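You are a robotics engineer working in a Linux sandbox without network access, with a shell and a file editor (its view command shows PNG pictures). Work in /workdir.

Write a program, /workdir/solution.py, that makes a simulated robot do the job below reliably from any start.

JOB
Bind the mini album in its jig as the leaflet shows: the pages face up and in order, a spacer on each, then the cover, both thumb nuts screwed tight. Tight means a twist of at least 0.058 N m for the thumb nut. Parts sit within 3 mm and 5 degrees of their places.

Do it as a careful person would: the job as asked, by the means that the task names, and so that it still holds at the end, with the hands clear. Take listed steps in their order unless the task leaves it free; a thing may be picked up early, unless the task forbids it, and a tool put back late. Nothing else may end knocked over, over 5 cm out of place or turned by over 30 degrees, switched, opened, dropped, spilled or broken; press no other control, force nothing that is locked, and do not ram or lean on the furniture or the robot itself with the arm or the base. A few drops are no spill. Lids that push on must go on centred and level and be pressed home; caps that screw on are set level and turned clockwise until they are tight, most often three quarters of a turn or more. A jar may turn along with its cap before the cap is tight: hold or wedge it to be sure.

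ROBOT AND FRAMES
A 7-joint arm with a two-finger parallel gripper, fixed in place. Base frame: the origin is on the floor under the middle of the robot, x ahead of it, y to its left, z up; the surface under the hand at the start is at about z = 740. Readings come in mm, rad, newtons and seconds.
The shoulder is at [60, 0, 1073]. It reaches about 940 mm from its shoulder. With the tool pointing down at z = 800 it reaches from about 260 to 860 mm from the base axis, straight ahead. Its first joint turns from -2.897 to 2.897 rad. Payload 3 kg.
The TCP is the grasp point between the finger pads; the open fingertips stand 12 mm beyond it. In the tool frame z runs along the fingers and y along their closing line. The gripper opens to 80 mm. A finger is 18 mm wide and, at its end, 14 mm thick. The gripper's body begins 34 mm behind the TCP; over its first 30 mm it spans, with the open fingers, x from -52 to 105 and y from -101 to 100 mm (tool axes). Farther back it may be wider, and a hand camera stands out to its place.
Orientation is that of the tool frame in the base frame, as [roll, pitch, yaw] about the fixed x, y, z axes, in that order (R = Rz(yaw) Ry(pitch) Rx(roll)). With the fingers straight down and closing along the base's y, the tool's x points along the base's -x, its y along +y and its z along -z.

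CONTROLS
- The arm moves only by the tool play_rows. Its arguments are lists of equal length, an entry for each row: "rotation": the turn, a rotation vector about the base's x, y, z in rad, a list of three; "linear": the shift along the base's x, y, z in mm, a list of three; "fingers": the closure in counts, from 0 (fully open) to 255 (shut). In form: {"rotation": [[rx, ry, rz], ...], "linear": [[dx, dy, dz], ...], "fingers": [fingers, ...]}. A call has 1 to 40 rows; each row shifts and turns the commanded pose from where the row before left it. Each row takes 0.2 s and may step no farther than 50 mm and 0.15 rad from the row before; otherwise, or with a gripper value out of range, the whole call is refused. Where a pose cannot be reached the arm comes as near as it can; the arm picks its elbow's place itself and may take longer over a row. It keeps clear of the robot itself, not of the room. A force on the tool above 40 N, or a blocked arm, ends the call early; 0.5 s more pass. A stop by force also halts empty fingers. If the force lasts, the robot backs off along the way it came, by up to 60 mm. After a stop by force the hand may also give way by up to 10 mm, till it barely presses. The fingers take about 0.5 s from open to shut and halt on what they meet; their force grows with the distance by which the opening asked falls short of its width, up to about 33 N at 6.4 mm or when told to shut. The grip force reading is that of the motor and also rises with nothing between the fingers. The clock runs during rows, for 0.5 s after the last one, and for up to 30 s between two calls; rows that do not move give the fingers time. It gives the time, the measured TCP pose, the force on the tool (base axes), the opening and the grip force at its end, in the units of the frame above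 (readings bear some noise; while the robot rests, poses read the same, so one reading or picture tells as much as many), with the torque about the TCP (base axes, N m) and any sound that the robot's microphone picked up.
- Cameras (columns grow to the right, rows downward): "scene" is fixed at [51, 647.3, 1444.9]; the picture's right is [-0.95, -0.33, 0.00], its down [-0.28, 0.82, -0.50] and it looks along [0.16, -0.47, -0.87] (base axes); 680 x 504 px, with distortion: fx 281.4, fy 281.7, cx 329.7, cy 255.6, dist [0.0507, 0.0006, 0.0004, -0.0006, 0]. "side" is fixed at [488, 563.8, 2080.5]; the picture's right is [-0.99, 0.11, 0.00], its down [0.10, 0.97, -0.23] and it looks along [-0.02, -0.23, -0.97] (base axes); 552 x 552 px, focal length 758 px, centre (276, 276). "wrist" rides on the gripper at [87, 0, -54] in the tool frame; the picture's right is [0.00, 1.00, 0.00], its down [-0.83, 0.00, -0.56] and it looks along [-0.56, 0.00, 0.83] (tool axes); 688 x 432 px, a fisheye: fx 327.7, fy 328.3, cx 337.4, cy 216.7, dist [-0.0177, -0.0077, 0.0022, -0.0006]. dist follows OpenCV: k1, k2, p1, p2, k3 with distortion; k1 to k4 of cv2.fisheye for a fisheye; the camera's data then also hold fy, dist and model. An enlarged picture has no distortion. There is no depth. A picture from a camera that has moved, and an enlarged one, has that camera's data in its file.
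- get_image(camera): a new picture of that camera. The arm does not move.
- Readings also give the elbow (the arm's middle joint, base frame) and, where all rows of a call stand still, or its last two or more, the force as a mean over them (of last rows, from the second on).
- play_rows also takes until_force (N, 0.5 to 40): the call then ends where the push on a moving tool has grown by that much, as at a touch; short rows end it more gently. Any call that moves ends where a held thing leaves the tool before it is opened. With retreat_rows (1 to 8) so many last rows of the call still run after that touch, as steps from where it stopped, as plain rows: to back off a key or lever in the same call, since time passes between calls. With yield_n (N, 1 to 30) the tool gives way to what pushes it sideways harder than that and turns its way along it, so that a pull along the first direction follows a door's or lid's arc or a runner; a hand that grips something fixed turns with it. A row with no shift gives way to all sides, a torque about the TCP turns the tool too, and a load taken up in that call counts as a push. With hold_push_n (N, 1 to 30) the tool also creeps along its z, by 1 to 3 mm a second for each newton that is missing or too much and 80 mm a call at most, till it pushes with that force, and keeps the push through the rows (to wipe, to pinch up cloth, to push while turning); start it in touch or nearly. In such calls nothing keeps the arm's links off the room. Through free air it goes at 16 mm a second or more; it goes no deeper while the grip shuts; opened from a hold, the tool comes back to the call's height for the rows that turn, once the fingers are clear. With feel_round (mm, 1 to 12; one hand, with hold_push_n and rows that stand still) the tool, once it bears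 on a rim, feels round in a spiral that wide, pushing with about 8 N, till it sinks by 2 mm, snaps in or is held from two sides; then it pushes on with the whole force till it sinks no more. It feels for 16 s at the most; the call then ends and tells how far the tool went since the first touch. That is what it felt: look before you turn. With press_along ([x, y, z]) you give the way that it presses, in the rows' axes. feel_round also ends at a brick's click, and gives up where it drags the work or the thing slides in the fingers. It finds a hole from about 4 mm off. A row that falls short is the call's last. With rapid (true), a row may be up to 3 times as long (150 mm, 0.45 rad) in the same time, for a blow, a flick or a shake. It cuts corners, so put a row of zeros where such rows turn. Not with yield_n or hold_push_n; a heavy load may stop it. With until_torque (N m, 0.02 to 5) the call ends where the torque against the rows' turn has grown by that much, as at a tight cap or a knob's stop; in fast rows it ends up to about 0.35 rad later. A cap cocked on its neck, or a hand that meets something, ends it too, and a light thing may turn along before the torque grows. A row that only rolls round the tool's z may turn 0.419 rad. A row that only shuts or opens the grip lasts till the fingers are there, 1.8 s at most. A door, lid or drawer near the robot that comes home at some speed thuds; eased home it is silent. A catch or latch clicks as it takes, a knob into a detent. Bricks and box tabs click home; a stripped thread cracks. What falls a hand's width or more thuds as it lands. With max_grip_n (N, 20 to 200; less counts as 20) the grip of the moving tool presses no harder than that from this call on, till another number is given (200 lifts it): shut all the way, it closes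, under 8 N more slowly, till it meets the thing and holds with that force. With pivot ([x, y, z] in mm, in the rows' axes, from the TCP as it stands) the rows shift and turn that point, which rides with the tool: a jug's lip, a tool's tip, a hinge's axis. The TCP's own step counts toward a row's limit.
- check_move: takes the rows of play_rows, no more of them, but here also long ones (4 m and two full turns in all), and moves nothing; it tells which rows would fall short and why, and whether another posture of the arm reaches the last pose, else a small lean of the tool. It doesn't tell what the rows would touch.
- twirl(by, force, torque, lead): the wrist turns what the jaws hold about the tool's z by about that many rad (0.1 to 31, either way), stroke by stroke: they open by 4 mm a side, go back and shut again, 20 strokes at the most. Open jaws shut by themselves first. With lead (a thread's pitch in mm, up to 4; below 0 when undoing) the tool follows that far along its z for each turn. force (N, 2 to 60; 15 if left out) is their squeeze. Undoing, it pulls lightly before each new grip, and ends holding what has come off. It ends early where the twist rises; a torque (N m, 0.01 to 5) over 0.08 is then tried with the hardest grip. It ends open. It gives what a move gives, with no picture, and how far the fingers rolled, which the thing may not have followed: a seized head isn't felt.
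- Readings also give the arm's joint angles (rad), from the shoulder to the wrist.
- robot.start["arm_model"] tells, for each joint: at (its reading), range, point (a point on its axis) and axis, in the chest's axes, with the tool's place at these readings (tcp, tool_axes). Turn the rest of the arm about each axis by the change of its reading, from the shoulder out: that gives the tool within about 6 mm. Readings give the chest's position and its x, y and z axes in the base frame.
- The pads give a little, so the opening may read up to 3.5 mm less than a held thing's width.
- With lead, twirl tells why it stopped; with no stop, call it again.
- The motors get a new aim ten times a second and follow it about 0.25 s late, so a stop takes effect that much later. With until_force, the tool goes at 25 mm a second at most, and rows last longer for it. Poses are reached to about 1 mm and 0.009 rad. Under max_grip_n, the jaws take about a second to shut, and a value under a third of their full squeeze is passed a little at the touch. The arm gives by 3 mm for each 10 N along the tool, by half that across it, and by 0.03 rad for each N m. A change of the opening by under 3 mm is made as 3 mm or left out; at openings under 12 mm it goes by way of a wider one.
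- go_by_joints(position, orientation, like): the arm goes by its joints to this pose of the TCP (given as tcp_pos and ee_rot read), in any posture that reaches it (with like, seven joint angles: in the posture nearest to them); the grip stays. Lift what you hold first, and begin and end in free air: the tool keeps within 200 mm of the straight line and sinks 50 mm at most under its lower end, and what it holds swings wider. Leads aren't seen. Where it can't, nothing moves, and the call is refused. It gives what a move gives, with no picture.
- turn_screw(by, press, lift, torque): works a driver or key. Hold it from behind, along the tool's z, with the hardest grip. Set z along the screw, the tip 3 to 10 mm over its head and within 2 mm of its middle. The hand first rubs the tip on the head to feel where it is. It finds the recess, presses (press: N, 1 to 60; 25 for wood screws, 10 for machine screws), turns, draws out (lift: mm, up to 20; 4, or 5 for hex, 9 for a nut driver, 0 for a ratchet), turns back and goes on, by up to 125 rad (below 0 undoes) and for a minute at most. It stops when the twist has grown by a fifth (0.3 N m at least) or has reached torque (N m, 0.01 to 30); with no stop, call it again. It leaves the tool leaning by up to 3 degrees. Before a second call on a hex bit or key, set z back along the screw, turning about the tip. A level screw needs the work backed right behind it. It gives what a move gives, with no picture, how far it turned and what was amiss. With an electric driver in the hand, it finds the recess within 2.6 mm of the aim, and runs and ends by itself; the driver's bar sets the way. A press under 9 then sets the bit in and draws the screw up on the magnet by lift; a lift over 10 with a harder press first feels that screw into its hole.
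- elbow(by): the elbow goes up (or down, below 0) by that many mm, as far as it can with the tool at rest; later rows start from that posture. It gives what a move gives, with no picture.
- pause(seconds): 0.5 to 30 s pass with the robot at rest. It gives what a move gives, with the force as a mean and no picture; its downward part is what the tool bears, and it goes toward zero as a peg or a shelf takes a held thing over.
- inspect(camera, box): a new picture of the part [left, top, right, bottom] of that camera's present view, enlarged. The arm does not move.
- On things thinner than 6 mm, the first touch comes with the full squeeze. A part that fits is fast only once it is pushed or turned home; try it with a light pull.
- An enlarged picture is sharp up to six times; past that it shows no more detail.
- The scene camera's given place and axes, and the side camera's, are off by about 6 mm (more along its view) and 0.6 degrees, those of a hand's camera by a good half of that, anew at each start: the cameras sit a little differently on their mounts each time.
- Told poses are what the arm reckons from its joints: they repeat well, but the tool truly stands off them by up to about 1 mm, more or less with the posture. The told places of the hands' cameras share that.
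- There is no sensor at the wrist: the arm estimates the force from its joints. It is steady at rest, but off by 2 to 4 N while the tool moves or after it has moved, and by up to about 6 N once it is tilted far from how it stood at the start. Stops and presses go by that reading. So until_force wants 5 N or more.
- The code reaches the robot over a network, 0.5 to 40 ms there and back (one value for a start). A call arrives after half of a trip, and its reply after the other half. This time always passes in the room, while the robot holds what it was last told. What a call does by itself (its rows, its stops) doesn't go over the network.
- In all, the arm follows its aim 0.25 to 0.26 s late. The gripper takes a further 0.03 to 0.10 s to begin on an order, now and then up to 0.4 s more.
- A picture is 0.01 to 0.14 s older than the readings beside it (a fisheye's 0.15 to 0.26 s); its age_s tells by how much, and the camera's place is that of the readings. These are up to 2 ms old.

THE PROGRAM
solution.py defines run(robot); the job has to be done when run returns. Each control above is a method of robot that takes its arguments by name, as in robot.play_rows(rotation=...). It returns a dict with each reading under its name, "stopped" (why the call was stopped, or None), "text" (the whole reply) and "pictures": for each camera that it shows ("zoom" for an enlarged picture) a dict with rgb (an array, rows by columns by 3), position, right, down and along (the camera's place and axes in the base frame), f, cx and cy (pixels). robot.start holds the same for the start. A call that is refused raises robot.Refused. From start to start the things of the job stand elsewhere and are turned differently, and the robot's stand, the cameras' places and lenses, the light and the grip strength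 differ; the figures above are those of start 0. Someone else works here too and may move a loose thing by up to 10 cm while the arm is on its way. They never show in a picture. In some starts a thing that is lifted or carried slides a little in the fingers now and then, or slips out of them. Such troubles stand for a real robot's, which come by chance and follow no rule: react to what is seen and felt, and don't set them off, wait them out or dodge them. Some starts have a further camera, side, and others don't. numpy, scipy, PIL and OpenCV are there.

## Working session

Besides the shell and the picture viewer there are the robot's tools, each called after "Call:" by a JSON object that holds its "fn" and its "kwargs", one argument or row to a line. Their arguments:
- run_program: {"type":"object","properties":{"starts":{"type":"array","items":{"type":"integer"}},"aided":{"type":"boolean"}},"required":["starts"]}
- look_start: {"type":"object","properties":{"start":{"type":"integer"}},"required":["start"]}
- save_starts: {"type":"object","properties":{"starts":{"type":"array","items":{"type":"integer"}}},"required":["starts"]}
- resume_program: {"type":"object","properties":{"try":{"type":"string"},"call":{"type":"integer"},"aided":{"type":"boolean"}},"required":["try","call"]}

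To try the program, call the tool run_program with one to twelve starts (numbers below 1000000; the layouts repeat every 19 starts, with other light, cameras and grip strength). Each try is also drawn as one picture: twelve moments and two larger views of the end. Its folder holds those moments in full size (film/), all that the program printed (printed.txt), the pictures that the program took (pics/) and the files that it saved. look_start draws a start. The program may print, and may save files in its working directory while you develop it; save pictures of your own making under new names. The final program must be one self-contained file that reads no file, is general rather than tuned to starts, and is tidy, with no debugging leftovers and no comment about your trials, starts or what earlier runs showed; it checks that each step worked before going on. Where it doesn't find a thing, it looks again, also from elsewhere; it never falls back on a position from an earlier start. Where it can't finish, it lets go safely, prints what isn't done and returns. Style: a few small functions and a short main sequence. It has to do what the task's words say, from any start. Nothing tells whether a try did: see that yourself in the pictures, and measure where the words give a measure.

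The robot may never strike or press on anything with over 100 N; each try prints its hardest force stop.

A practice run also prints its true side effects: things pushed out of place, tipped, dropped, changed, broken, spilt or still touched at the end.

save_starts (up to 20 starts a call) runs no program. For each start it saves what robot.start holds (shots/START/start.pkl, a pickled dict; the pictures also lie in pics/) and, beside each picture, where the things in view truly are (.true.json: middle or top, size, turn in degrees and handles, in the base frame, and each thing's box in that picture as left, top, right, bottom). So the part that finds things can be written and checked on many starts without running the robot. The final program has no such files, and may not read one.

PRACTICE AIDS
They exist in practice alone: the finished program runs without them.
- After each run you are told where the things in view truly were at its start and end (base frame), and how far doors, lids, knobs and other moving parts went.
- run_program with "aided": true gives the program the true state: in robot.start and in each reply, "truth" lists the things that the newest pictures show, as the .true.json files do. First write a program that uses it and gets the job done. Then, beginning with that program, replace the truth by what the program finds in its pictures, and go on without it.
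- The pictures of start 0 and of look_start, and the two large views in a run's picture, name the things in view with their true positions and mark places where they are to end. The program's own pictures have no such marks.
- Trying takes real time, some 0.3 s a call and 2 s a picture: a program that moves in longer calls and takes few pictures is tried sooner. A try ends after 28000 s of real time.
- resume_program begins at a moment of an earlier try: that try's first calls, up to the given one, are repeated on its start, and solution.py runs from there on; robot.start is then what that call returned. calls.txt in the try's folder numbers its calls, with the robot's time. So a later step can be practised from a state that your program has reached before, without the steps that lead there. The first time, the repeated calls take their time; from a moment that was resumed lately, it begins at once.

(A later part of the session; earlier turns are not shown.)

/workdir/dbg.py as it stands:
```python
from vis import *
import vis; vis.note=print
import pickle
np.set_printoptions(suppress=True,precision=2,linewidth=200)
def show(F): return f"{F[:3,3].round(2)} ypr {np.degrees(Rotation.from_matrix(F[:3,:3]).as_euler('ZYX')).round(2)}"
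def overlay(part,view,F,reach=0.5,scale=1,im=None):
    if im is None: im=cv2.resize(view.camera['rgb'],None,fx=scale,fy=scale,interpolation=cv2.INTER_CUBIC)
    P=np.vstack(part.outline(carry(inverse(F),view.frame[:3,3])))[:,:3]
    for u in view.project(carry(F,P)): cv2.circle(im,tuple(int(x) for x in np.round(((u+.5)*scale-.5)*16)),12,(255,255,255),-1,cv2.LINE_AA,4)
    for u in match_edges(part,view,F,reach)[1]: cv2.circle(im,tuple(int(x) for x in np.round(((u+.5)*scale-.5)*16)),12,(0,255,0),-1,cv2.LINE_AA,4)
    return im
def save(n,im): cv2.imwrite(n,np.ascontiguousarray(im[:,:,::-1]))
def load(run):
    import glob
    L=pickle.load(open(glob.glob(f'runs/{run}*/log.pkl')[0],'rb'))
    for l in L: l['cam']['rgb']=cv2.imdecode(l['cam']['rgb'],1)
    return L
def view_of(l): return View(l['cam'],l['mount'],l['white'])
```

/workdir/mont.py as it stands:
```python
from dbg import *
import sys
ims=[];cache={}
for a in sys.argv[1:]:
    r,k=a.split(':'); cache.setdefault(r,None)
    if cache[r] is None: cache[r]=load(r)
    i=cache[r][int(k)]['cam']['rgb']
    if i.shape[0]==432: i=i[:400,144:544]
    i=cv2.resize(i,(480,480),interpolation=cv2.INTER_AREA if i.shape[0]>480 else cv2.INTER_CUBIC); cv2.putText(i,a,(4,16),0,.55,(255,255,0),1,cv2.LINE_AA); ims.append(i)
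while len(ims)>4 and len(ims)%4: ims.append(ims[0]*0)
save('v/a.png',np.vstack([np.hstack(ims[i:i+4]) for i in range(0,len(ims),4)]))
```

Call:
{"fn": "run_program", "kwargs": {
  "starts": [138,145,146,147,149,150,151,160,164,167,168,157]
}}

```text
start 138: the program ran to its end; ended at 1084 s after 391 calls; force stops 0; side effects: none; picture: runs/036_start138/film.png
truly, at the start (base frame, mm): heart page middle [218.0, 456.0, 755.0], turned -44.0 degrees; spacer strip middle [319.0, 201.0, 754.0], turned -32.0 degrees; star page middle [496.0, 78.0, 755.0], turned -43.0 degrees; spacer strip middle [337.0, 230.0, 754.0], turned -32.0 degrees; leaf page middle [154.0, 393.0, 755.0], turned -47.0 degrees; spacer strip middle [355.0, 259.0, 754.0], turned -32.0 degrees; butterfly page middle [612.0, 216.0, 755.0], turned -37.0 degrees; spacer strip middle [373.0, 287.0, 754.0], turned -32.0 degrees; flower page middle [283.0, 519.0, 755.0], turned -48.0 degrees; spacer strip middle [392.0, 316.0, 754.0], turned -32.0 degrees; album cover middle [554.0, 147.0, 753.0], turned -39.0 degrees; thumb nut middle [455.0, 451.0, 746.0], turned -90.0 degrees; thumb nut middle [540.0, 373.0, 746.0], turned -166.0 degrees; page rest middle [554.0, 147.0, 746.0], turned -40.0 degrees; spacer rest middle [355.0, 259.0, 746.0], turned -32.0 degrees; album back middle [453.0, 364.0, 778.0], turned -45.0 degrees
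truly, at the end (base frame, mm): heart page middle [454.0, 364.0, 762.0], turned -45.0 degrees; spacer strip middle [469.0, 379.0, 763.0], turned -45.0 degrees; star page middle [453.0, 364.0, 768.0], turned -45.0 degrees; spacer strip middle [468.0, 379.0, 775.0], turned -46.0 degrees; leaf page middle [454.0, 364.0, 774.0], turned -45.0 degrees; spacer strip middle [468.0, 379.0, 781.0], turned -46.0 degrees; butterfly page middle [454.0, 364.0, 780.0], turned -45.0 degrees; spacer strip middle [468.0, 379.0, 769.0], turned -45.0 degrees; flower page middle [453.0, 364.0, 785.0], turned -46.0 degrees; spacer strip middle [469.0, 379.0, 786.0], turned -46.0 degrees; album cover middle [454.0, 364.0, 790.0], turned -46.0 degrees; thumb nut middle [500.0, 347.0, 797.0], turned 95.0 degrees; thumb nut middle [437.0, 411.0, 797.0], turned -3.0 degrees; album back middle [453.0, 364.0, 778.0], turned -45.0 degrees; spacer rest middle [355.0, 259.0, 746.0], turned -32.0 degrees; page rest middle [218.0, 456.0, 746.0], turned -46.0 degrees

start 145: the program ran to its end; ended at 1041 s after 390 calls; force stops 0; side effects: none; picture: runs/036_start145/film.png
truly, at the start (base frame, mm): heart page middle [244.0, 491.0, 755.0], turned -43.0 degrees; spacer strip middle [359.0, 151.0, 754.0], turned -22.0 degrees; star page middle [495.0, 59.0, 755.0], turned -47.0 degrees; spacer strip middle [371.0, 183.0, 754.0], turned -22.0 degrees; leaf page middle [180.0, 427.0, 755.0], turned -46.0 degrees; spacer strip middle [384.0, 214.0, 754.0], turned -22.0 degrees; butterfly page middle [620.0, 188.0, 755.0], turned -41.0 degrees; spacer strip middle [396.0, 246.0, 754.0], turned -22.0 degrees; flower page middle [307.0, 555.0, 755.0], turned -47.0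 degrees; spacer strip middle [409.0, 278.0, 754.0], turned -22.0 degrees; album cover middle [558.0, 124.0, 753.0], turned -43.0 degrees; thumb nut middle [486.0, 470.0, 746.0], turned -115.0 degrees; thumb nut middle [711.0, 389.0, 746.0], turned -80.0 degrees; page rest middle [558.0, 124.0, 746.0], turned -44.0 degrees; spacer rest middle [384.0, 214.0, 746.0], turned -22.0 degrees
truly, at the end (base frame, mm): heart page middle [454.0, 364.0, 762.0], turned -45.0 degrees; spacer strip middle [469.0, 378.0, 781.0], turned -46.0 degrees; star page middle [453.0, 364.0, 768.0], turned -45.0 degrees; spacer strip middle [469.0, 378.0, 786.0], turned -45.0 degrees; leaf page middle [453.0, 364.0, 774.0], turned -46.0 degrees; spacer strip middle [469.0, 378.0, 775.0], turned -46.0 degrees; butterfly page middle [454.0, 364.0, 780.0], turned -46.0 degrees; spacer strip middle [469.0, 378.0, 769.0], turned -46.0 degrees; flower page middle [454.0, 364.0, 785.0], turned -45.0 degrees; spacer strip middle [468.0, 379.0, 763.0], turned -45.0 degrees; album cover middle [453.0, 364.0, 790.0], turned -45.0 degrees; thumb nut middle [437.0, 411.0, 797.0], turned 57.0 degrees; thumb nut middle [500.0, 347.0, 797.0], turned 31.0 degrees; album back middle [453.0, 364.0, 778.0], turned -45.0 degrees; spacer rest middle [384.0, 214.0, 746.0], turned -22.0 degrees; leaflet middle [559.0, 592.0, 873.0], turned -48.0 degrees

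start 146: the program ran to its end; ended at 1002 s after 370 calls; force stops 0; side effects: none; picture: runs/036_start146/film.png
truly, at the start (base frame, mm): heart page middle [271.0, 460.0, 755.0], turned -51.0 degrees; spacer strip middle [302.0, 237.0, 754.0], turned -46.0 degrees; star page middle [462.0, 80.0, 755.0], turned -50.0 degrees; spacer strip middle [326.0, 261.0, 754.0], turned -46.0 degrees; leaf page middle [199.0, 406.0, 755.0], turned -54.0 degrees; spacer strip middle [351.0, 284.0, 754.0], turned -46.0 degrees; butterfly page middle [594.0, 202.0, 755.0], turned -44.0 degrees; spacer strip middle [375.0, 308.0, 754.0], turned -46.0 degrees; flower page middle [344.0, 514.0, 755.0], turned -55.0 degrees; spacer strip middle [400.0, 332.0, 754.0], turned -46.0 degrees; album cover middle [528.0, 141.0, 753.0], turned -46.0 degrees; thumb nut middle [547.0, 438.0, 746.0], turned 33.0 degrees; thumb nut middle [509.0, 421.0, 746.0], turned -65.0 degrees; page rest middle [528.0, 141.0, 746.0], turned -47.0 degrees; spacer rest middle [350.0, 284.0, 746.0], turned -46.0 degrees; album back middle [453.0, 364.0, 778.0], turned -45.0 degrees
truly, at the end (base frame, mm): heart page middle [454.0, 364.0, 762.0], turned -45.0 degrees; spacer strip middle [469.0, 378.0, 769.0], turned -45.0 degrees; star page middle [454.0, 364.0, 768.0], turned -45.0 degrees; spacer strip middle [469.0, 379.0, 775.0], turned -45.0 degrees; leaf page middle [454.0, 364.0, 774.0], turned -45.0 degrees; spacer strip middle [469.0, 378.0, 763.0], turned -45.0 degrees; butterfly page middle [454.0, 364.0, 780.0], turned -45.0 degrees; spacer strip middle [469.0, 378.0, 781.0], turned -45.0 degrees; flower page middle [454.0, 364.0, 785.0], turned -45.0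 degrees; spacer strip middle [469.0, 379.0, 786.0], turned -45.0 degrees; album cover middle [454.0, 364.0, 790.0], turned -45.0 degrees; thumb nut middle [500.0, 347.0, 797.0], turned -124.0 degrees; thumb nut middle [437.0, 411.0, 797.0], turned 137.0 degrees; album back middle [454.0, 364.0, 778.0], turned -45.0 degrees; spacer rest middle [350.0, 284.0, 746.0], turned -46.0 degrees; page rest middle [271.0, 460.0, 746.0], turned -53.0 degrees

start 147: the program ran to its end; ended at 1071 s after 429 calls; force stops 0; side effects: none; picture: runs/036_start147/film.png
truly, at the start (base frame, mm): heart page middle [387.0, 378.0, 755.0], turned -44.0 degrees; spacer strip middle [368.0, 148.0, 754.0], turned -56.0 degrees; star page middle [639.0, 22.0, 755.0], turned -47.0 degrees; spacer strip middle [396.0, 167.0, 754.0], turned -56.0 degrees; leaf page middle [322.0, 315.0, 755.0], turned -47.0 degrees; spacer strip middle [424.0, 186.0, 754.0], turned -56.0 degrees; butterfly page middle [764.0, 151.0, 755.0], turned -41.0 degrees; spacer strip middle [452.0, 205.0, 754.0], turned -56.0 degrees; flower page middle [451.0, 440.0, 755.0], turned -48.0 degrees; spacer strip middle [480.0, 225.0, 754.0], turned -56.0 degrees; album cover middle [702.0, 86.0, 753.0], turned -43.0 degrees; thumb nut middle [245.0, 379.0, 746.0], turned -103.0 degrees; thumb nut middle [540.0, 110.0, 746.0], turned 158.0 degrees; page rest middle [387.0, 378.0, 746.0], turned -46.0 degrees; spacer rest middle [424.0, 186.0, 746.0], turned -56.0 degrees; album back middle [559.0, 258.0, 778.0], turned -45.0 degrees
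truly, at the end (base frame, mm): heart page middle [559.0, 258.0, 762.0], turned -45.0 degrees; spacer strip middle [574.0, 273.0, 763.0], turned -45.0 degrees; star page middle [559.0, 258.0, 768.0], turned -45.0 degrees; spacer strip middle [574.0, 273.0, 769.0], turned -45.0 degrees; leaf page middle [559.0, 258.0, 774.0], turned -45.0 degrees; spacer strip middle [574.0, 273.0, 775.0], turned -45.0 degrees; butterfly page middle [559.0, 258.0, 780.0], turned -45.0 degrees; spacer strip middle [574.0, 273.0, 781.0], turned -45.0 degrees; flower page middle [559.0, 258.0, 785.0], turned -45.0 degrees; spacer strip middle [574.0, 273.0, 786.0], turned -45.0 degrees; album cover middle [559.0, 258.0, 790.0], turned -45.0 degrees; thumb nut middle [606.0, 241.0, 797.0], turned 73.0 degrees; thumb nut middle [542.0, 304.0, 797.0], turned 1.0 degrees; album back middle [559.0, 258.0, 778.0], turned -45.0 degrees; spacer rest middle [424.0, 186.0, 746.0], turned -56.0 degrees; page rest middle [702.0, 86.0, 746.0], turned -44.0 degrees

start 149: the program ran to its end; ended at 941 s after 348 calls; force stops 0; side effects: none; picture: runs/036_start149/film.png
truly, at the start (base frame, mm): heart page middle [445.0, 432.0, 755.0], turned -27.0 degrees; spacer strip middle [471.0, 156.0, 754.0], turned -34.0 degrees; star page middle [620.0, 52.0, 755.0], turned -53.0 degrees; spacer strip middle [490.0, 185.0, 754.0], turned -34.0 degrees; leaf page middle [401.0, 354.0, 755.0], turned -30.0 degrees; spacer strip middle [509.0, 213.0, 754.0], turned -34.0 degrees; butterfly page middle [758.0, 167.0, 755.0], turned -47.0 degrees; spacer strip middle [528.0, 241.0, 754.0], turned -34.0 degrees; flower page middle [488.0, 511.0, 755.0], turned -31.0 degrees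; spacer strip middle [546.0, 270.0, 754.0], turned -34.0 degrees; album cover middle [689.0, 110.0, 753.0], turned -49.0 degrees; thumb nut middle [636.0, 457.0, 746.0], turned 44.0 degrees; thumb nut middle [734.0, 384.0, 746.0], turned 55.0 degrees; spacer rest middle [509.0, 213.0, 746.0], turned -34.0 degrees; page rest middle [689.0, 110.0, 746.0], turned -50.0 degrees; album back middle [630.0, 329.0, 778.0], turned -45.0 degrees
truly, at the end (base frame, mm): heart page middle [631.0, 329.0, 762.0], turned -45.0 degrees; spacer strip middle [646.0, 343.0, 769.0], turned -45.0 degrees; star page middle [631.0, 329.0, 768.0], turned -46.0 degrees; spacer strip middle [646.0, 343.0, 786.0], turned -45.0 degrees; leaf page middle [631.0, 329.0, 774.0], turned -45.0 degrees; spacer strip middle [646.0, 343.0, 781.0], turned -45.0 degrees; butterfly page middle [631.0, 329.0, 780.0], turned -45.0 degrees; spacer strip middle [646.0, 343.0, 775.0], turned -45.0 degrees; flower page middle [631.0, 329.0, 785.0], turned -45.0 degrees; spacer strip middle [646.0, 343.0, 763.0], turned -46.0 degrees; album cover middle [631.0, 329.0, 790.0], turned -46.0 degrees; thumb nut middle [613.0, 376.0, 797.0], turned -93.0 degrees; thumb nut middle [677.0, 311.0, 797.0], turned 108.0 degrees; album back middle [630.0, 329.0, 778.0], turned -45.0 degrees; spacer rest middle [509.0, 213.0, 746.0], turned -34.0 degrees; page rest middle [689.0, 110.0, 746.0], turned -50.0 degrees

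start 150: the program ran to its end; ended at 1027 s after 380 calls; force stops 0; side effects: none; picture: runs/036_start150/film.png
truly, at the start (base frame, mm): heart page middle [378.0, 542.0, 755.0], turned -52.0 degrees; spacer strip middle [408.0, 242.0, 754.0], turned -42.0 degrees; star page middle [595.0, 122.0, 755.0], turned -47.0 degrees; spacer strip middle [431.0, 267.0, 754.0], turned -42.0 degrees; leaf page middle [305.0, 489.0, 755.0], turned -55.0 degrees; spacer strip middle [454.0, 293.0, 754.0], turned -42.0 degrees; butterfly page middle [720.0, 252.0, 755.0], turned -41.0 degrees; spacer strip middle [476.0, 318.0, 754.0], turned -42.0 degrees; flower page middle [451.0, 595.0, 755.0], turned -56.0 degrees; spacer strip middle [499.0, 343.0, 754.0], turned -42.0 degrees; album cover middle [658.0, 187.0, 753.0], turned -43.0 degrees; thumb nut middle [528.0, 519.0, 746.0], turned -30.0 degrees; thumb nut middle [458.0, 446.0, 746.0], turned -109.0 degrees; page rest middle [378.0, 542.0, 746.0], turned -54.0 degrees
truly, at the end (base frame, mm): heart page middle [560.0, 400.0, 762.0], turned -45.0 degrees; spacer strip middle [575.0, 414.0, 781.0], turned -45.0 degrees; star page middle [560.0, 399.0, 768.0], turned -45.0 degrees; spacer strip middle [575.0, 414.0, 786.0], turned -45.0 degrees; leaf page middle [560.0, 399.0, 774.0], turned -45.0 degrees; spacer strip middle [575.0, 414.0, 763.0], turned -45.0 degrees; butterfly page middle [560.0, 399.0, 780.0], turned -45.0 degrees; spacer strip middle [575.0, 414.0, 769.0], turned -45.0 degrees; flower page middle [560.0, 399.0, 785.0], turned -45.0 degrees; spacer strip middle [575.0, 414.0, 775.0], turned -45.0 degrees; album cover middle [560.0, 399.0, 790.0], turned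 -45.0 degrees; thumb nut middle [543.0, 446.0, 797.0], turned 132.0 degrees; thumb nut middle [607.0, 383.0, 797.0], turned 148.0 degrees; album back middle [560.0, 399.0, 778.0], turned -45.0 degrees; spacer rest middle [454.0, 293.0, 746.0], turned -42.0 degrees; page rest middle [378.0, 542.0, 746.0], turned -54.0 degrees

start 151: the program ran to its end; ended at 925 s after 347 calls; force stops 0; side effects: none; picture: runs/036_start151/film.png
truly, at the start (base frame, mm): heart page middle [382.0, 455.0, 755.0], turned -56.0 degrees; spacer strip middle [421.0, 144.0, 754.0], turned -41.0 degrees; star page middle [590.0, 36.0, 755.0], turned -53.0 degrees; spacer strip middle [444.0, 170.0, 754.0], turned -41.0 degrees; leaf page middle [306.0, 407.0, 755.0], turned -59.0 degrees; spacer strip middle [466.0, 195.0, 754.0], turned -41.0 degrees; butterfly page middle [729.0, 151.0, 755.0], turned -47.0 degrees; spacer strip middle [489.0, 221.0, 754.0], turned -41.0 degrees; flower page middle [458.0, 502.0, 755.0], turned -60.0 degrees; spacer strip middle [511.0, 246.0, 754.0], turned -41.0 degrees; album cover middle [660.0, 93.0, 753.0], turned -49.0 degrees; thumb nut middle [619.0, 402.0, 746.0], turned 36.0 degrees; thumb nut middle [782.0, 210.0, 746.0], turned -19.0 degrees; page rest middle [382.0, 455.0, 746.0], turned -58.0 degrees; album back middle [559.0, 329.0, 778.0], turned -45.0 degrees; spacer rest middle [466.0, 195.0, 746.0], turned -41.0 degrees
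truly, at the end (base frame, mm): heart page middle [560.0, 329.0, 762.0], turned -46.0 degrees; spacer strip middle [575.0, 343.0, 763.0], turned -46.0 degrees; star page middle [559.0, 329.0, 768.0], turned -46.0 degrees; spacer strip middle [574.0, 343.0, 781.0], turned -46.0 degrees; leaf page middle [559.0, 328.0, 774.0], turned -45.0 degrees; spacer strip middle [574.0, 343.0, 786.0], turned -45.0 degrees; butterfly page middle [559.0, 329.0, 780.0], turned -46.0 degrees; spacer strip middle [575.0, 343.0, 769.0], turned -46.0 degrees; flower page middle [559.0, 329.0, 785.0], turned -45.0 degrees; spacer strip middle [574.0, 343.0, 775.0], turned -45.0 degrees; album cover middle [559.0, 329.0, 790.0], turned -46.0 degrees; thumb nut middle [543.0, 375.0, 797.0], turned -133.0 degrees; thumb nut middle [606.0, 311.0, 797.0], turned -74.0 degrees; album back middle [560.0, 329.0, 778.0], turned -45.0 degrees; spacer rest middle [466.0, 195.0, 746.0], turned -41.0 degrees; leaflet middle [735.0, 491.0, 873.0], turned -41.0 degrees

start 160: the program ran to its end; ended at 959 s after 366 calls; force stops 0; side effects: none; picture: runs/036_start160/film.png
truly, at the start (base frame, mm): heart page middle [441.0, 444.0, 755.0], turned -35.0 degrees; spacer strip middle [502.0, 153.0, 754.0], turned -23.0 degrees; star page middle [636.0, 36.0, 755.0], turned -56.0 degrees; spacer strip middle [515.0, 185.0, 754.0], turned -23.0 degrees; leaf page middle [388.0, 372.0, 755.0], turned -38.0 degrees; spacer strip middle [528.0, 216.0, 754.0], turned -23.0 degrees; butterfly page middle [779.0, 146.0, 755.0], turned -50.0 degrees; spacer strip middle [542.0, 247.0, 754.0], turned -23.0 degrees; flower page middle [495.0, 516.0, 755.0], turned -39.0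 degrees; spacer strip middle [555.0, 279.0, 754.0], turned -23.0 degrees; album cover middle [708.0, 91.0, 753.0], turned -52.0 degrees; thumb nut middle [739.0, 359.0, 746.0], turned -83.0 degrees; thumb nut middle [824.0, 221.0, 746.0], turned -60.0 degrees; page rest middle [708.0, 91.0, 746.0], turned -53.0 degrees; spacer rest middle [528.0, 216.0, 746.0], turned -23.0 degrees
truly, at the end (base frame, mm): heart page middle [630.0, 328.0, 762.0], turned -45.0 degrees; spacer strip middle [645.0, 343.0, 781.0], turned -45.0 degrees; star page middle [630.0, 328.0, 768.0], turned -45.0 degrees; spacer strip middle [645.0, 343.0, 775.0], turned -45.0 degrees; leaf page middle [630.0, 328.0, 774.0], turned -45.0 degrees; spacer strip middle [645.0, 343.0, 769.0], turned -45.0 degrees; butterfly page middle [630.0, 328.0, 780.0], turned -45.0 degrees; spacer strip middle [645.0, 343.0, 763.0], turned -45.0 degrees; flower page middle [630.0, 328.0, 785.0], turned -45.0 degrees; spacer strip middle [645.0, 343.0, 786.0], turned -45.0 degrees; album cover middle [630.0, 328.0, 790.0], turned -45.0 degrees; thumb nut middle [613.0, 375.0, 797.0], turned 141.0 degrees; thumb nut middle [677.0, 311.0, 797.0], turned -170.0 degrees; album back middle [630.0, 328.0, 778.0], turned -45.0 degrees; spacer rest middle [528.0, 216.0, 746.0], turned -23.0 degrees; page rest middle [708.0, 91.0, 746.0], turned -53.0 degrees

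start 164: the program ran to its end; ended at 1010 s after 380 calls; force stops 0; side effects: none; picture: runs/036_start164/film.png
truly, at the start (base frame, mm): heart page middle [244.0, 491.0, 755.0], turned -43.0 degrees; spacer strip middle [359.0, 151.0, 754.0], turned -22.0 degrees; star page middle [495.0, 59.0, 755.0], turned -47.0 degrees; spacer strip middle [371.0, 183.0, 754.0], turned -22.0 degrees; leaf page middle [180.0, 427.0, 755.0], turned -46.0 degrees; spacer strip middle [384.0, 214.0, 754.0], turned -22.0 degrees; butterfly page middle [620.0, 188.0, 755.0], turned -41.0 degrees; spacer strip middle [396.0, 246.0, 754.0], turned -22.0 degrees; flower page middle [307.0, 555.0, 755.0], turned -47.0 degrees; spacer strip middle [409.0, 278.0, 754.0], turned -22.0 degrees; album cover middle [558.0, 124.0, 753.0], turned -43.0 degrees; thumb nut middle [486.0, 470.0, 746.0], turned -115.0 degrees; thumb nut middle [711.0, 389.0, 746.0], turned -80.0 degrees; spacer rest middle [384.0, 214.0, 746.0], turned -22.0 degrees; page rest middle [558.0, 124.0, 746.0], turned -44.0 degrees; album back middle [453.0, 364.0, 778.0], turned -45.0 degrees
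truly, at the end (base frame, mm): heart page middle [453.0, 364.0, 762.0], turned -45.0 degrees; spacer strip middle [468.0, 379.0, 786.0], turned -45.0 degrees; star page middle [453.0, 364.0, 768.0], turned -45.0 degrees; spacer strip middle [468.0, 378.0, 781.0], turned -45.0 degrees; leaf page middle [453.0, 364.0, 774.0], turned -45.0 degrees; spacer strip middle [468.0, 378.0, 775.0], turned -45.0 degrees; butterfly page middle [453.0, 364.0, 780.0], turned -45.0 degrees; spacer strip middle [468.0, 378.0, 763.0], turned -45.0 degrees; flower page middle [453.0, 364.0, 785.0], turned -45.0 degrees; spacer strip middle [468.0, 379.0, 769.0], turned -45.0 degrees; album cover middle [453.0, 364.0, 790.0], turned -45.0 degrees; thumb nut middle [436.0, 410.0, 797.0], turned 61.0 degrees; thumb nut middle [500.0, 347.0, 797.0], turned 13.0 degrees; album back middle [453.0, 364.0, 778.0], turned -45.0 degrees; spacer rest middle [384.0, 214.0, 746.0], turned -22.0 degrees; page rest middle [558.0, 124.0, 746.0], turned -44.0 degrees

start 167: the program ran to its end; ended at 986 s after 362 calls; force stops 0; side effects: none; picture: runs/036_start167/film.png
truly, at the start (base frame, mm): heart page middle [383.0, -210.0, 755.0], turned -139.0 degrees; spacer strip middle [174.0, -274.0, 754.0], turned -127.0 degrees; star page middle [10.0, -488.0, 755.0], turned -141.0 degrees; spacer strip middle [201.0, -295.0, 754.0], turned -127.0 degrees; leaf page middle [326.0, -140.0, 755.0], turned -142.0 degrees; spacer strip middle [228.0, -315.0, 754.0], turned -127.0 degrees; butterfly page middle [131.0, -621.0, 755.0], turned -135.0 degrees; spacer strip middle [256.0, -336.0, 754.0], turned -127.0 degrees; flower page middle [440.0, -279.0, 755.0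], turned -143.0 degrees; spacer strip middle [283.0, -357.0, 754.0], turned -127.0 degrees; album cover middle [71.0, -554.0, 753.0], turned -137.0 degrees; thumb nut middle [307.0, -540.0, 746.0], turned -48.0 degrees; thumb nut middle [106.0, -351.0, 746.0], turned 149.0 degrees; page rest middle [383.0, -210.0, 746.0], turned -141.0 degrees; spacer rest middle [228.0, -315.0, 746.0], turned -127.0 degrees; album back middle [293.0, -453.0, 778.0], turned -135.0 degrees
truly, at the end (base frame, mm): heart page middle [293.0, -453.0, 762.0], turned -134.0 degrees; spacer strip middle [308.0, -468.0, 763.0], turned -135.0 degrees; star page middle [293.0, -453.0, 768.0], turned -134.0 degrees; spacer strip middle [308.0, -468.0, 769.0], turned -135.0 degrees; leaf page middle [293.0, -453.0, 774.0], turned -135.0 degrees; spacer strip middle [308.0, -468.0, 775.0], turned -135.0 degrees; butterfly page middle [293.0, -453.0, 780.0], turned -135.0 degrees; spacer strip middle [308.0, -468.0, 781.0], turned -135.0 degrees; flower page middle [293.0, -453.0, 785.0], turned -135.0 degrees; spacer strip middle [308.0, -468.0, 786.0], turned -135.0 degrees; album cover middle [293.0, -454.0, 790.0], turned -135.0 degrees; thumb nut middle [276.0, -500.0, 797.0], turned 141.0 degrees; thumb nut middle [340.0, -436.0, 797.0], turned 39.0 degrees; album back middle [293.0, -453.0, 778.0], turned -135.0 degrees; spacer rest middle [228.0, -315.0, 746.0], turned -127.0 degrees; page rest middle [71.0, -554.0, 746.0], turned -138.0 degrees

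start 168: the program ran to its end; ended at 944 s after 349 calls; force stops 0; side effects: none; picture: runs/036_start168/film.png
truly, at the start (base frame, mm): heart page middle [445.0, 432.0, 755.0], turned -27.0 degrees; spacer strip middle [471.0, 156.0, 754.0], turned -34.0 degrees; star page middle [620.0, 52.0, 755.0], turned -53.0 degrees; spacer strip middle [490.0, 185.0, 754.0], turned -34.0 degrees; leaf page middle [401.0, 354.0, 755.0], turned -30.0 degrees; spacer strip middle [509.0, 213.0, 754.0], turned -34.0 degrees; butterfly page middle [758.0, 167.0, 755.0], turned -47.0 degrees; spacer strip middle [528.0, 241.0, 754.0], turned -34.0 degrees; flower page middle [488.0, 511.0, 755.0], turned -31.0 degrees; spacer strip middle [546.0, 270.0, 754.0], turned -34.0 degrees; album cover middle [689.0, 110.0, 753.0], turned -49.0 degrees; thumb nut middle [636.0, 457.0, 746.0], turned 44.0 degrees; thumb nut middle [734.0, 384.0, 746.0], turned 55.0 degrees; spacer rest middle [509.0, 213.0, 746.0], turned -34.0 degrees; album back middle [630.0, 329.0, 778.0], turned -45.0 degrees; page rest middle [445.0, 432.0, 746.0], turned -29.0 degrees
truly, at the end (base frame, mm): heart page middle [629.0, 328.0, 763.0], turned -46.0 degrees; spacer strip middle [645.0, 343.0, 769.0], turned -46.0 degrees; star page middle [630.0, 328.0, 769.0], turned -46.0 degrees; spacer strip middle [645.0, 343.0, 775.0], turned -46.0 degrees; leaf page middle [630.0, 328.0, 775.0], turned -46.0 degrees; spacer strip middle [645.0, 343.0, 781.0], turned -46.0 degrees; butterfly page middle [630.0, 328.0, 781.0], turned -46.0 degrees; spacer strip middle [645.0, 343.0, 787.0], turned -46.0 degrees; flower page middle [630.0, 329.0, 787.0], turned -46.0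 degrees; spacer strip middle [644.0, 342.0, 763.0], turned -46.0 degrees; album cover middle [630.0, 329.0, 791.0], turned -46.0 degrees; thumb nut middle [614.0, 376.0, 798.0], turned -101.0 degrees; thumb nut middle [677.0, 311.0, 798.0], turned 105.0 degrees; album back middle [630.0, 329.0, 779.0], turned -46.0 degrees; spacer rest middle [509.0, 213.0, 746.0], turned -34.0 degrees; page rest middle [689.0, 110.0, 746.0], turned -50.0 degrees

start 157: the program ran to its end; ended at 1010 s after 368 calls; force stops 0; side effects: none; picture: runs/036_start157/film.png
truly, at the start (base frame, mm): heart page middle [218.0, 456.0, 755.0], turned -44.0 degrees; spacer strip middle [319.0, 201.0, 754.0], turned -32.0 degrees; star page middle [496.0, 78.0, 755.0], turned -43.0 degrees; spacer strip middle [337.0, 230.0, 754.0], turned -32.0 degrees; leaf page middle [154.0, 393.0, 755.0], turned -47.0 degrees; spacer strip middle [355.0, 259.0, 754.0], turned -32.0 degrees; butterfly page middle [612.0, 216.0, 755.0], turned -37.0 degrees; spacer strip middle [373.0, 287.0, 754.0], turned -32.0 degrees; flower page middle [283.0, 519.0, 755.0], turned -48.0 degrees; spacer strip middle [392.0, 316.0, 754.0], turned -32.0 degrees; album cover middle [554.0, 147.0, 753.0], turned -39.0 degrees; thumb nut middle [455.0, 451.0, 746.0], turned -90.0 degrees; thumb nut middle [540.0, 373.0, 746.0], turned -166.0 degrees; spacer rest middle [355.0, 259.0, 746.0], turned -32.0 degrees; album back middle [453.0, 364.0, 778.0], turned -45.0 degrees; page rest middle [554.0, 147.0, 746.0], turned -40.0 degrees
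truly, at the end (base frame, mm): heart page middle [454.0, 364.0, 762.0], turned -45.0 degrees; spacer strip middle [469.0, 379.0, 769.0], turned -45.0 degrees; star page middle [454.0, 364.0, 768.0], turned -45.0 degrees; spacer strip middle [469.0, 379.0, 763.0], turned -45.0 degrees; leaf page middle [454.0, 364.0, 774.0], turned -45.0 degrees; spacer strip middle [469.0, 379.0, 775.0], turned -45.0 degrees; butterfly page middle [454.0, 364.0, 780.0], turned -45.0 degrees; spacer strip middle [469.0, 379.0, 781.0], turned -45.0 degrees; flower page middle [454.0, 364.0, 785.0], turned -45.0 degrees; spacer strip middle [469.0, 379.0, 786.0], turned -45.0 degrees; album cover middle [454.0, 364.0, 790.0], turned -45.0 degrees; thumb nut middle [501.0, 347.0, 797.0], turned 112.0 degrees; thumb nut middle [437.0, 411.0, 797.0], turned 31.0 degrees; album back middle [454.0, 364.0, 778.0], turned -45.0 degrees; spacer rest middle [355.0, 258.0, 746.0], turned -32.0 degrees; page rest middle [218.0, 456.0, 746.0], turned -46.0 degrees
```

```bash
cd /workdir; cat runs/036_*/printed.txt; python summ.py 036 130 | grep -v " FAR 0\|hold \|force on the tool changed" | cut -c1-150 | head -50; grep "PLACED\|posts\|twirl" runs/036_start168/notes.txt | tail -26 | cut -c1-150
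```

```text
== runs/036_start138 levels 44 | looks 99 | 9] DONE 1083.5
   [15]   posts [-0.26 -2.05  1.56] 0.51
   [22]   posts [-0.02 -1.9   1.24] 0.5
   [29]   posts [-0.2  -2.13  1.74] 0.5
   [36]   posts [-0.31 -1.61  1.11] 0.48
   [43]   posts [-0.26 -2.07  1.66] 0.5
   [50]   posts [-0.32 -1.9   1.46] 0.5
   [57]   posts [-0.4  -1.52  0.99] 0.48
   [64]   posts [-0.34 -1.35  1.01] 0.45
   [88] close thumb nut 0.56 [539.84 373.13 750.45] ypr [45. -0.  0.] twist -0.66 -0.026
   [92] close thumb nut 0.48 [454.24 450.49 750.48] ypr [45. -0.  0.] twist -0.85 0.119
== runs/036_start145 levels 45 | looks 103 | 3] DONE 1040.6
   [66] STOP stopped in row 7: the held thing left the tool; the commanded pose is now the measured one [307.5, 553.7, 835.0] [2.3, 0
   [67] PLACED flower page [-0.  0.  0.] ypr [ 0.  0. -0.] [0.0, 0.0, 0.0, 0.0] 392.3
== runs/036_start146 levels 45 | looks 98 | 8] DONE 1002.0
== runs/036_start147 levels 48 | looks 125 | 5] DONE 1070.6
   [73] close spacer strip 0.71 [480.37 225.07 755.3 ] ypr [-55.76   0.3   -0.06] twist 0.94 -1.407
   [96] close thumb nut 0.12 [248.98 377.3  750.43] ypr [-30.   0.   0.] twist -2.41 1.745
   [99] close thumb nut 0.08 [250.47 379.36 750.44] ypr [-0.  0.  0.] twist -1.89 1.269
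   [102] close thumb nut 0.12 [257.94 371.41 750.47] ypr [150.   0.  -0.] twist 0.77 -1.337
   [105] close thumb nut 0.04 [252.06 366.87 750.45] ypr [120.   0.   0.] twist 0.24 -0.819
   [108] STOP stopped in row 7: the held thing left the tool; the commanded pose is now the measured one [244.9, 378.9, 834.3] [1.6, 
   [109] PLACED thumb nut [-0.28 -0.   -2.61] ypr [ 0. -0.  0.] [0.06, 0.04] 761.6
   [112] close thumb nut 0.08 [248.86 377.41 750.46] ypr [-15.   0.   0.] twist -2.15 1.45
   [117] STOP stopped in row 13: the held thing left the tool; the commanded pose is now the measured on [474.3, 291.1, 834.4] [0.7, 
   [118] PLACED thumb nut [-0.14 -0.   -2.11] ypr [ 0. -0.  0.] [0.06, 0.02] 803.5
== runs/036_start149 levels 44 | looks 95 | 95] DONE 941.3
   [89] PLACED thumb nut [ 0.66 -0.   -1.66] ypr [-0. -0.  0.] [1.0, 1.0] 664.9
== runs/036_start150 levels 45 | looks 102 | 2] DONE 1026.8
   [55] STOP stopped in row 3: the held thing left the tool; the commanded pose is now the measured one [559.8, 398.0, 802.4] [-0.1, 
   [93] close thumb nut 0.0 [462.32 433.28 769.49] ypr [15.  0.  0.] twist -1.35 0.646
   [96] nut in hand [ 0.18  1.76 -0.36] ypr [0.12 0.17 0.32] [ 0.24 -0.39 -0.37] ypr [0.12 0.17 0.32] 0.42
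== runs/036_start151 levels 44 | looks 95 | 95] DONE 924.7
== runs/036_start157 levels 44 | looks 97 | 7] DONE 1010.4
   [88] close thumb nut 0.54 [540.63 373.54 750.47] ypr [45. -0. -0.] twist -0.66 0.281
   [92] close thumb nut 0.52 [454.76 451.33 750.48] ypr [45. -0.  0.] twist -0.85 0.131
== runs/036_start160 levels 46 | looks 99 | 99] DONE 958.9
== runs/036_start164 levels 50 | looks 104 | 4] DONE 1009.9
== runs/036_start167 levels 44 | looks 98 | 98] DONE 985.9
   [66] STOP stopped in row 6: the held thing left the tool; the commanded pose is now the measured one [440.5, -278.9, 820.3] [-0.6,
   [67] PLACED flower page [-0.  0.  0.] ypr [-0.  0. -0.] [0.0, 0.0, 0.0, 0.0] 403.3
== runs/036_start168 levels 45 | looks 96 | 96] DONE 943.8
   [89] on tip [-0.6  0.3  1.1] [0.0, 2.0, 2.0] [0. 0.]
[50]   posts [ 0.03  0.04 -0.15] 0.95
[50] PLACED spacer strip [ 0.22 -0.15  0.02] ypr [ 0.   -0.05 -0.  ] [0.97, 0.97, 0.01, 0.03, 0.03, 0.02] 282.7
[57]   posts [-0.   -0.11 -0.05] 0.95
[57] PLACED butterfly page [-0.21 -0.19  0.15] ypr [0.03 0.12 0.67] [0.95, 0.95, 0.95, 0.37, 0.37] 323.7
[64]   posts [-0.15  0.02  0.31] 0.93
[64] PLACED spacer strip [ 0.35 -0.47 -0.22] ypr [-0.04  0.02 -0.  ] [0.97, 0.69, 0.02, 0.02, 0.02] 364.6
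[71]   posts [ 0.09 -0.05 -0.16] 1.0
[71] PLACED flower page [-0.34 -0.26 -0.17] ypr [ 0.07  0.08 -0.28] [0.94, 0.94, 0.94, 0.93] 405.7
[79]   posts [ 0.04 -0.07  0.16] 0.95
[79] PLACED spacer strip [ 0.12 -0.07 -0.51] ypr [-0.01 -0.06 -0.  ] [0.96, 0.54, 0.02] 447.6
[86]   posts [-0.03  0.2  -0.01] 0.94
[86] PLACED album cover [-0.57  0.38 -0.66] ypr [-0.06 -0.17 -0.83] [0.89, 0.89, 0.89] 489.0
[89] twirl 0.11 None 19.722 [613.1, 373.9, 811.8] [-0.8, 1.0, -0.5] 28.1 2.073 
[89] twirl 0.11 the twist at the wrist rose to the torque asked for 17.575 [612.3, 374.8, 809.5] [-0.3, -0.8, 0.3] 27.8 1.098 
[89] twirl 0.11 the twist at the wrist rose to the torque asked for 0.035 [612.8, 374.6, 809.7] [-0.4, 0.4, -0.7] 28.1 1.197 
[90] PLACED thumb nut [-0.37  0.   -0.23] ypr [ 0.  0. -0.] [0.96, 0.96] 672.1
[93] twirl 0.11 None 19.722 [675.9, 312.2, 810.7] [-2.0, 0.0, 0.4] 28.1 1.951 
[93] twirl 0.11 the twist at the wrist rose to the torque asked for 18.012 [675.7, 311.3, 808.0] [0.1, 0.1, -0.9] 28.1 1.084 
[93] twirl 0.11 the twist at the wrist rose to the torque asked for 0.052 [675.6, 311.1, 808.2] [-1.7, 0.4, 0.4] 28.1 1.208 
[94] PLACED thumb nut [-0.18  0.   -0.54] ypr [ 0. -0. -0.] [0.85, 0.85] 860.5
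[94] twirl 0.11 the twist at the wrist rose to the torque asked for 0.384 [612.2, 374.6, 808.3] [-1.8, -0.2, -0.8] 28.1 -0.906 
[94] twirl 0.11 the twist at the wrist rose to the torque asked for 0.035 [612.3, 374.2, 808.4] [-1.5, 0.4, 0.1] 28.1 -0.815 
[95] PLACED thumb nut [-0.09  0.   -0.33] ypr [ 0. -0. -0.] [0.81, 0.81] 906.2
[95] twirl 0.11 the twist at the wrist rose to the torque asked for 0.035 [676.6, 311.1, 808.4] [-2.2, 0.6, 0.0] 28.1 1.354 
[95] twirl 0.11 the twist at the wrist rose to the torque asked for 0.035 [676.4, 310.8, 809.0] [-0.1, 1.1, 0.2] 28.1 1.47 
[96] PLACED thumb nut [-0.21  0.    0.11] ypr [ 0. -0. -0.] [0.81, 0.81] 943.8
```

```bash
cd /workdir; grep "^\[9[4-9]\]\|^\[1[01][0-9]\]" runs/036_start147/notes.txt | grep -v "twirl\|on tip" | cut -c1-165 | head -48; echo; grep "^\[9[1-6]\]" runs/036_start150/notes.txt | grep -v "twirl\|on tip" | cut -c1-165; python mont.py 036_start147:95 036_start147:96 036_start147:97 036_start147:99 036_start147:102 036_start147:108 036_start150:92 036_start150:93
```

```text
[94]   seen 0.42 0.33 True [-293.86 -134.46   -8.53] ypr [45.11 -0.05  0.02]
[95]   seen 0.51 0.5 True [-293.65 -134.31   -8.51] ypr [45.11 -0.05  0.02]
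[95] hold -1.53 [-293.65 -134.31   -8.51] ypr [15.11 -0.03  0.04] lean 0.0 0.0 1.0 [205.8 183.4 162.8 214.8 169.8]
[96] close thumb nut 0.12 [248.98 377.3  750.43] ypr [-30.   0.   0.] twist -2.41 1.745
[98]   seen 0.49 0.42 True [-295.77 -135.84   -8.53] ypr [45.11 -0.05  0.02]
[98] hold -1.21 [-295.77 -135.84   -8.53] ypr [45.11 -0.05  0.02] lean 0.0 0.0 1.0 [196.4 184.4 153.4 205.4 160.4]
[99] close thumb nut 0.08 [250.47 379.36 750.44] ypr [-0.  0.  0.] twist -1.89 1.269
[101]   seen 0.44 0.46 True [-293.51 -134.25   -8.51] ypr [45.11 -0.05  0.02]
[101] hold -1.36 [-293.51 -134.25   -8.51] ypr [-164.89    0.03   -0.04] lean 0.0 0.0 1.0 [205.7 183.3 214.7 104.7 169.7]
[102] close thumb nut 0.12 [257.94 371.41 750.47] ypr [150.   0.  -0.] twist 0.77 -1.337
[103]   seen 0.43 0.23 True [-299.66 -134.83   -8.51] ypr [45.11 -0.05  0.02]
[104]   seen 0.51 0.5 True [-294.43 -134.96   -8.52] ypr [45.11 -0.05  0.02]
[104] hold -1.4 [-294.43 -134.96   -8.52] ypr [165.11   0.01  -0.05] lean 0.0 0.0 1.0 [150.9 125.2 159.9 112.2 118.7]
[105] close thumb nut 0.04 [252.06 366.87 750.45] ypr [120.   0.   0.] twist 0.24 -0.819
[107]   seen 0.52 0.44 True [-296.18 -135.66   -8.53] ypr [45.11 -0.05  0.02]
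[107] hold -1.26 [-296.18 -135.66   -8.53] ypr [-134.89    0.05   -0.02] lean 0.0 0.0 1.0 [196.5 184.5 205.5  95.5 160.5]
[108] close thumb nut 1.0 [245.3  379.34 750.41] ypr [180.  -0.  -0.] twist 1.28 -1.878
[108] at grip [ 0.4 -0.4  0.2] [2.9, -1.9, 0.2]
[108] STOP stopped in row 7: the held thing left the tool; the commanded pose is now the measured one [244.9, 378.9, 834.3] [1.6, 0.4, -2.8] 0.0 753.9
[109] PLACED thumb nut [-0.28 -0.   -2.61] ypr [ 0. -0.  0.] [0.06, 0.04] 761.6
[110]   seen 0.46 0.21 True [-300.77 -136.09   -8.5 ] ypr [45.11 -0.05  0.02]
[111]   seen 0.52 0.5 True [-295.96 -136.11   -8.5 ] ypr [45.11 -0.05  0.02]
[111] hold -10.76 [-295.96 -136.11   -8.5 ] ypr [30.11 -0.04  0.03] lean 0.0 0.0 1.0 [210.1 198.1 167.1 219.1 174.1]
[112] close thumb nut 0.08 [248.86 377.41 750.46] ypr [-15.   0.   0.] twist -2.15 1.45
[114]   seen 0.47 0.25 True [-299.54 -137.35   -8.51] ypr [45.11 -0.05  0.02]
[116]   seen 0.44 0.48 True [-294.44 -135.54   -8.52] ypr [45.11 -0.05  0.02]
[116] hold -10.57 [-294.44 -135.54   -8.52] ypr [150.11  -0.01  -0.05] lean 0.0 0.0 1.0 [149.  96. 161. 152. 132.]
[117] close thumb nut 1.0 [243.91 378.61 750.42] ypr [105.  -0.   0.] twist -0.03 -0.656
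[117] at grip [ 0.3 -0.2  0.3] [2.8, -1.0, -0.9]
[117] STOP stopped in row 13: the held thing left the tool; the commanded pose is now the measured on [474.3, 291.1, 834.4] [0.7, -1.7, -1.1] 0.0 798.4
[118] PLACED thumb nut [-0.14 -0.   -2.11] ypr [ 0. -0.  0.] [0.06, 0.02] 803.5

[92]   seen 0.58 0.48 True [-92.62 -43.73  11.19] ypr [44.98 -0.02  0.03]
[92] hold -1.46 [-92.62 -43.73  11.19] ypr [59.98 -0.03  0.02] lean 0.0 0.0 1.0 [ 5.7 21.7 20.7 35.7 92.7]
[93] close thumb nut 0.0 [462.32 433.28 769.49] ypr [15.  0.  0.] twist -1.35 0.646
[94]   seen 0.72 0.69 True [-105.16  -39.24   -7.82] ypr [44.98 -0.02  0.03]
[94] hold -2.03 [-105.16  -39.24   -7.82] ypr [14.98 -0.01  0.04] lean 0.0 0.0 1.0 [ 3.9 15.6 13.7 36.6 73.7]
[95] close thumb nut 0.94 [457.34 445.69 750.23] ypr [-30.  -0.   0.] twist -2.17 1.414
[95] at grip [-0.   0.1  0.4] [0.0, -0.7, -1.6]
[96] nut in hand [ 0.18  1.76 -0.36] ypr [0.12 0.17 0.32] [ 0.24 -0.39 -0.37] ypr [0.12 0.17 0.32] 0.42
```

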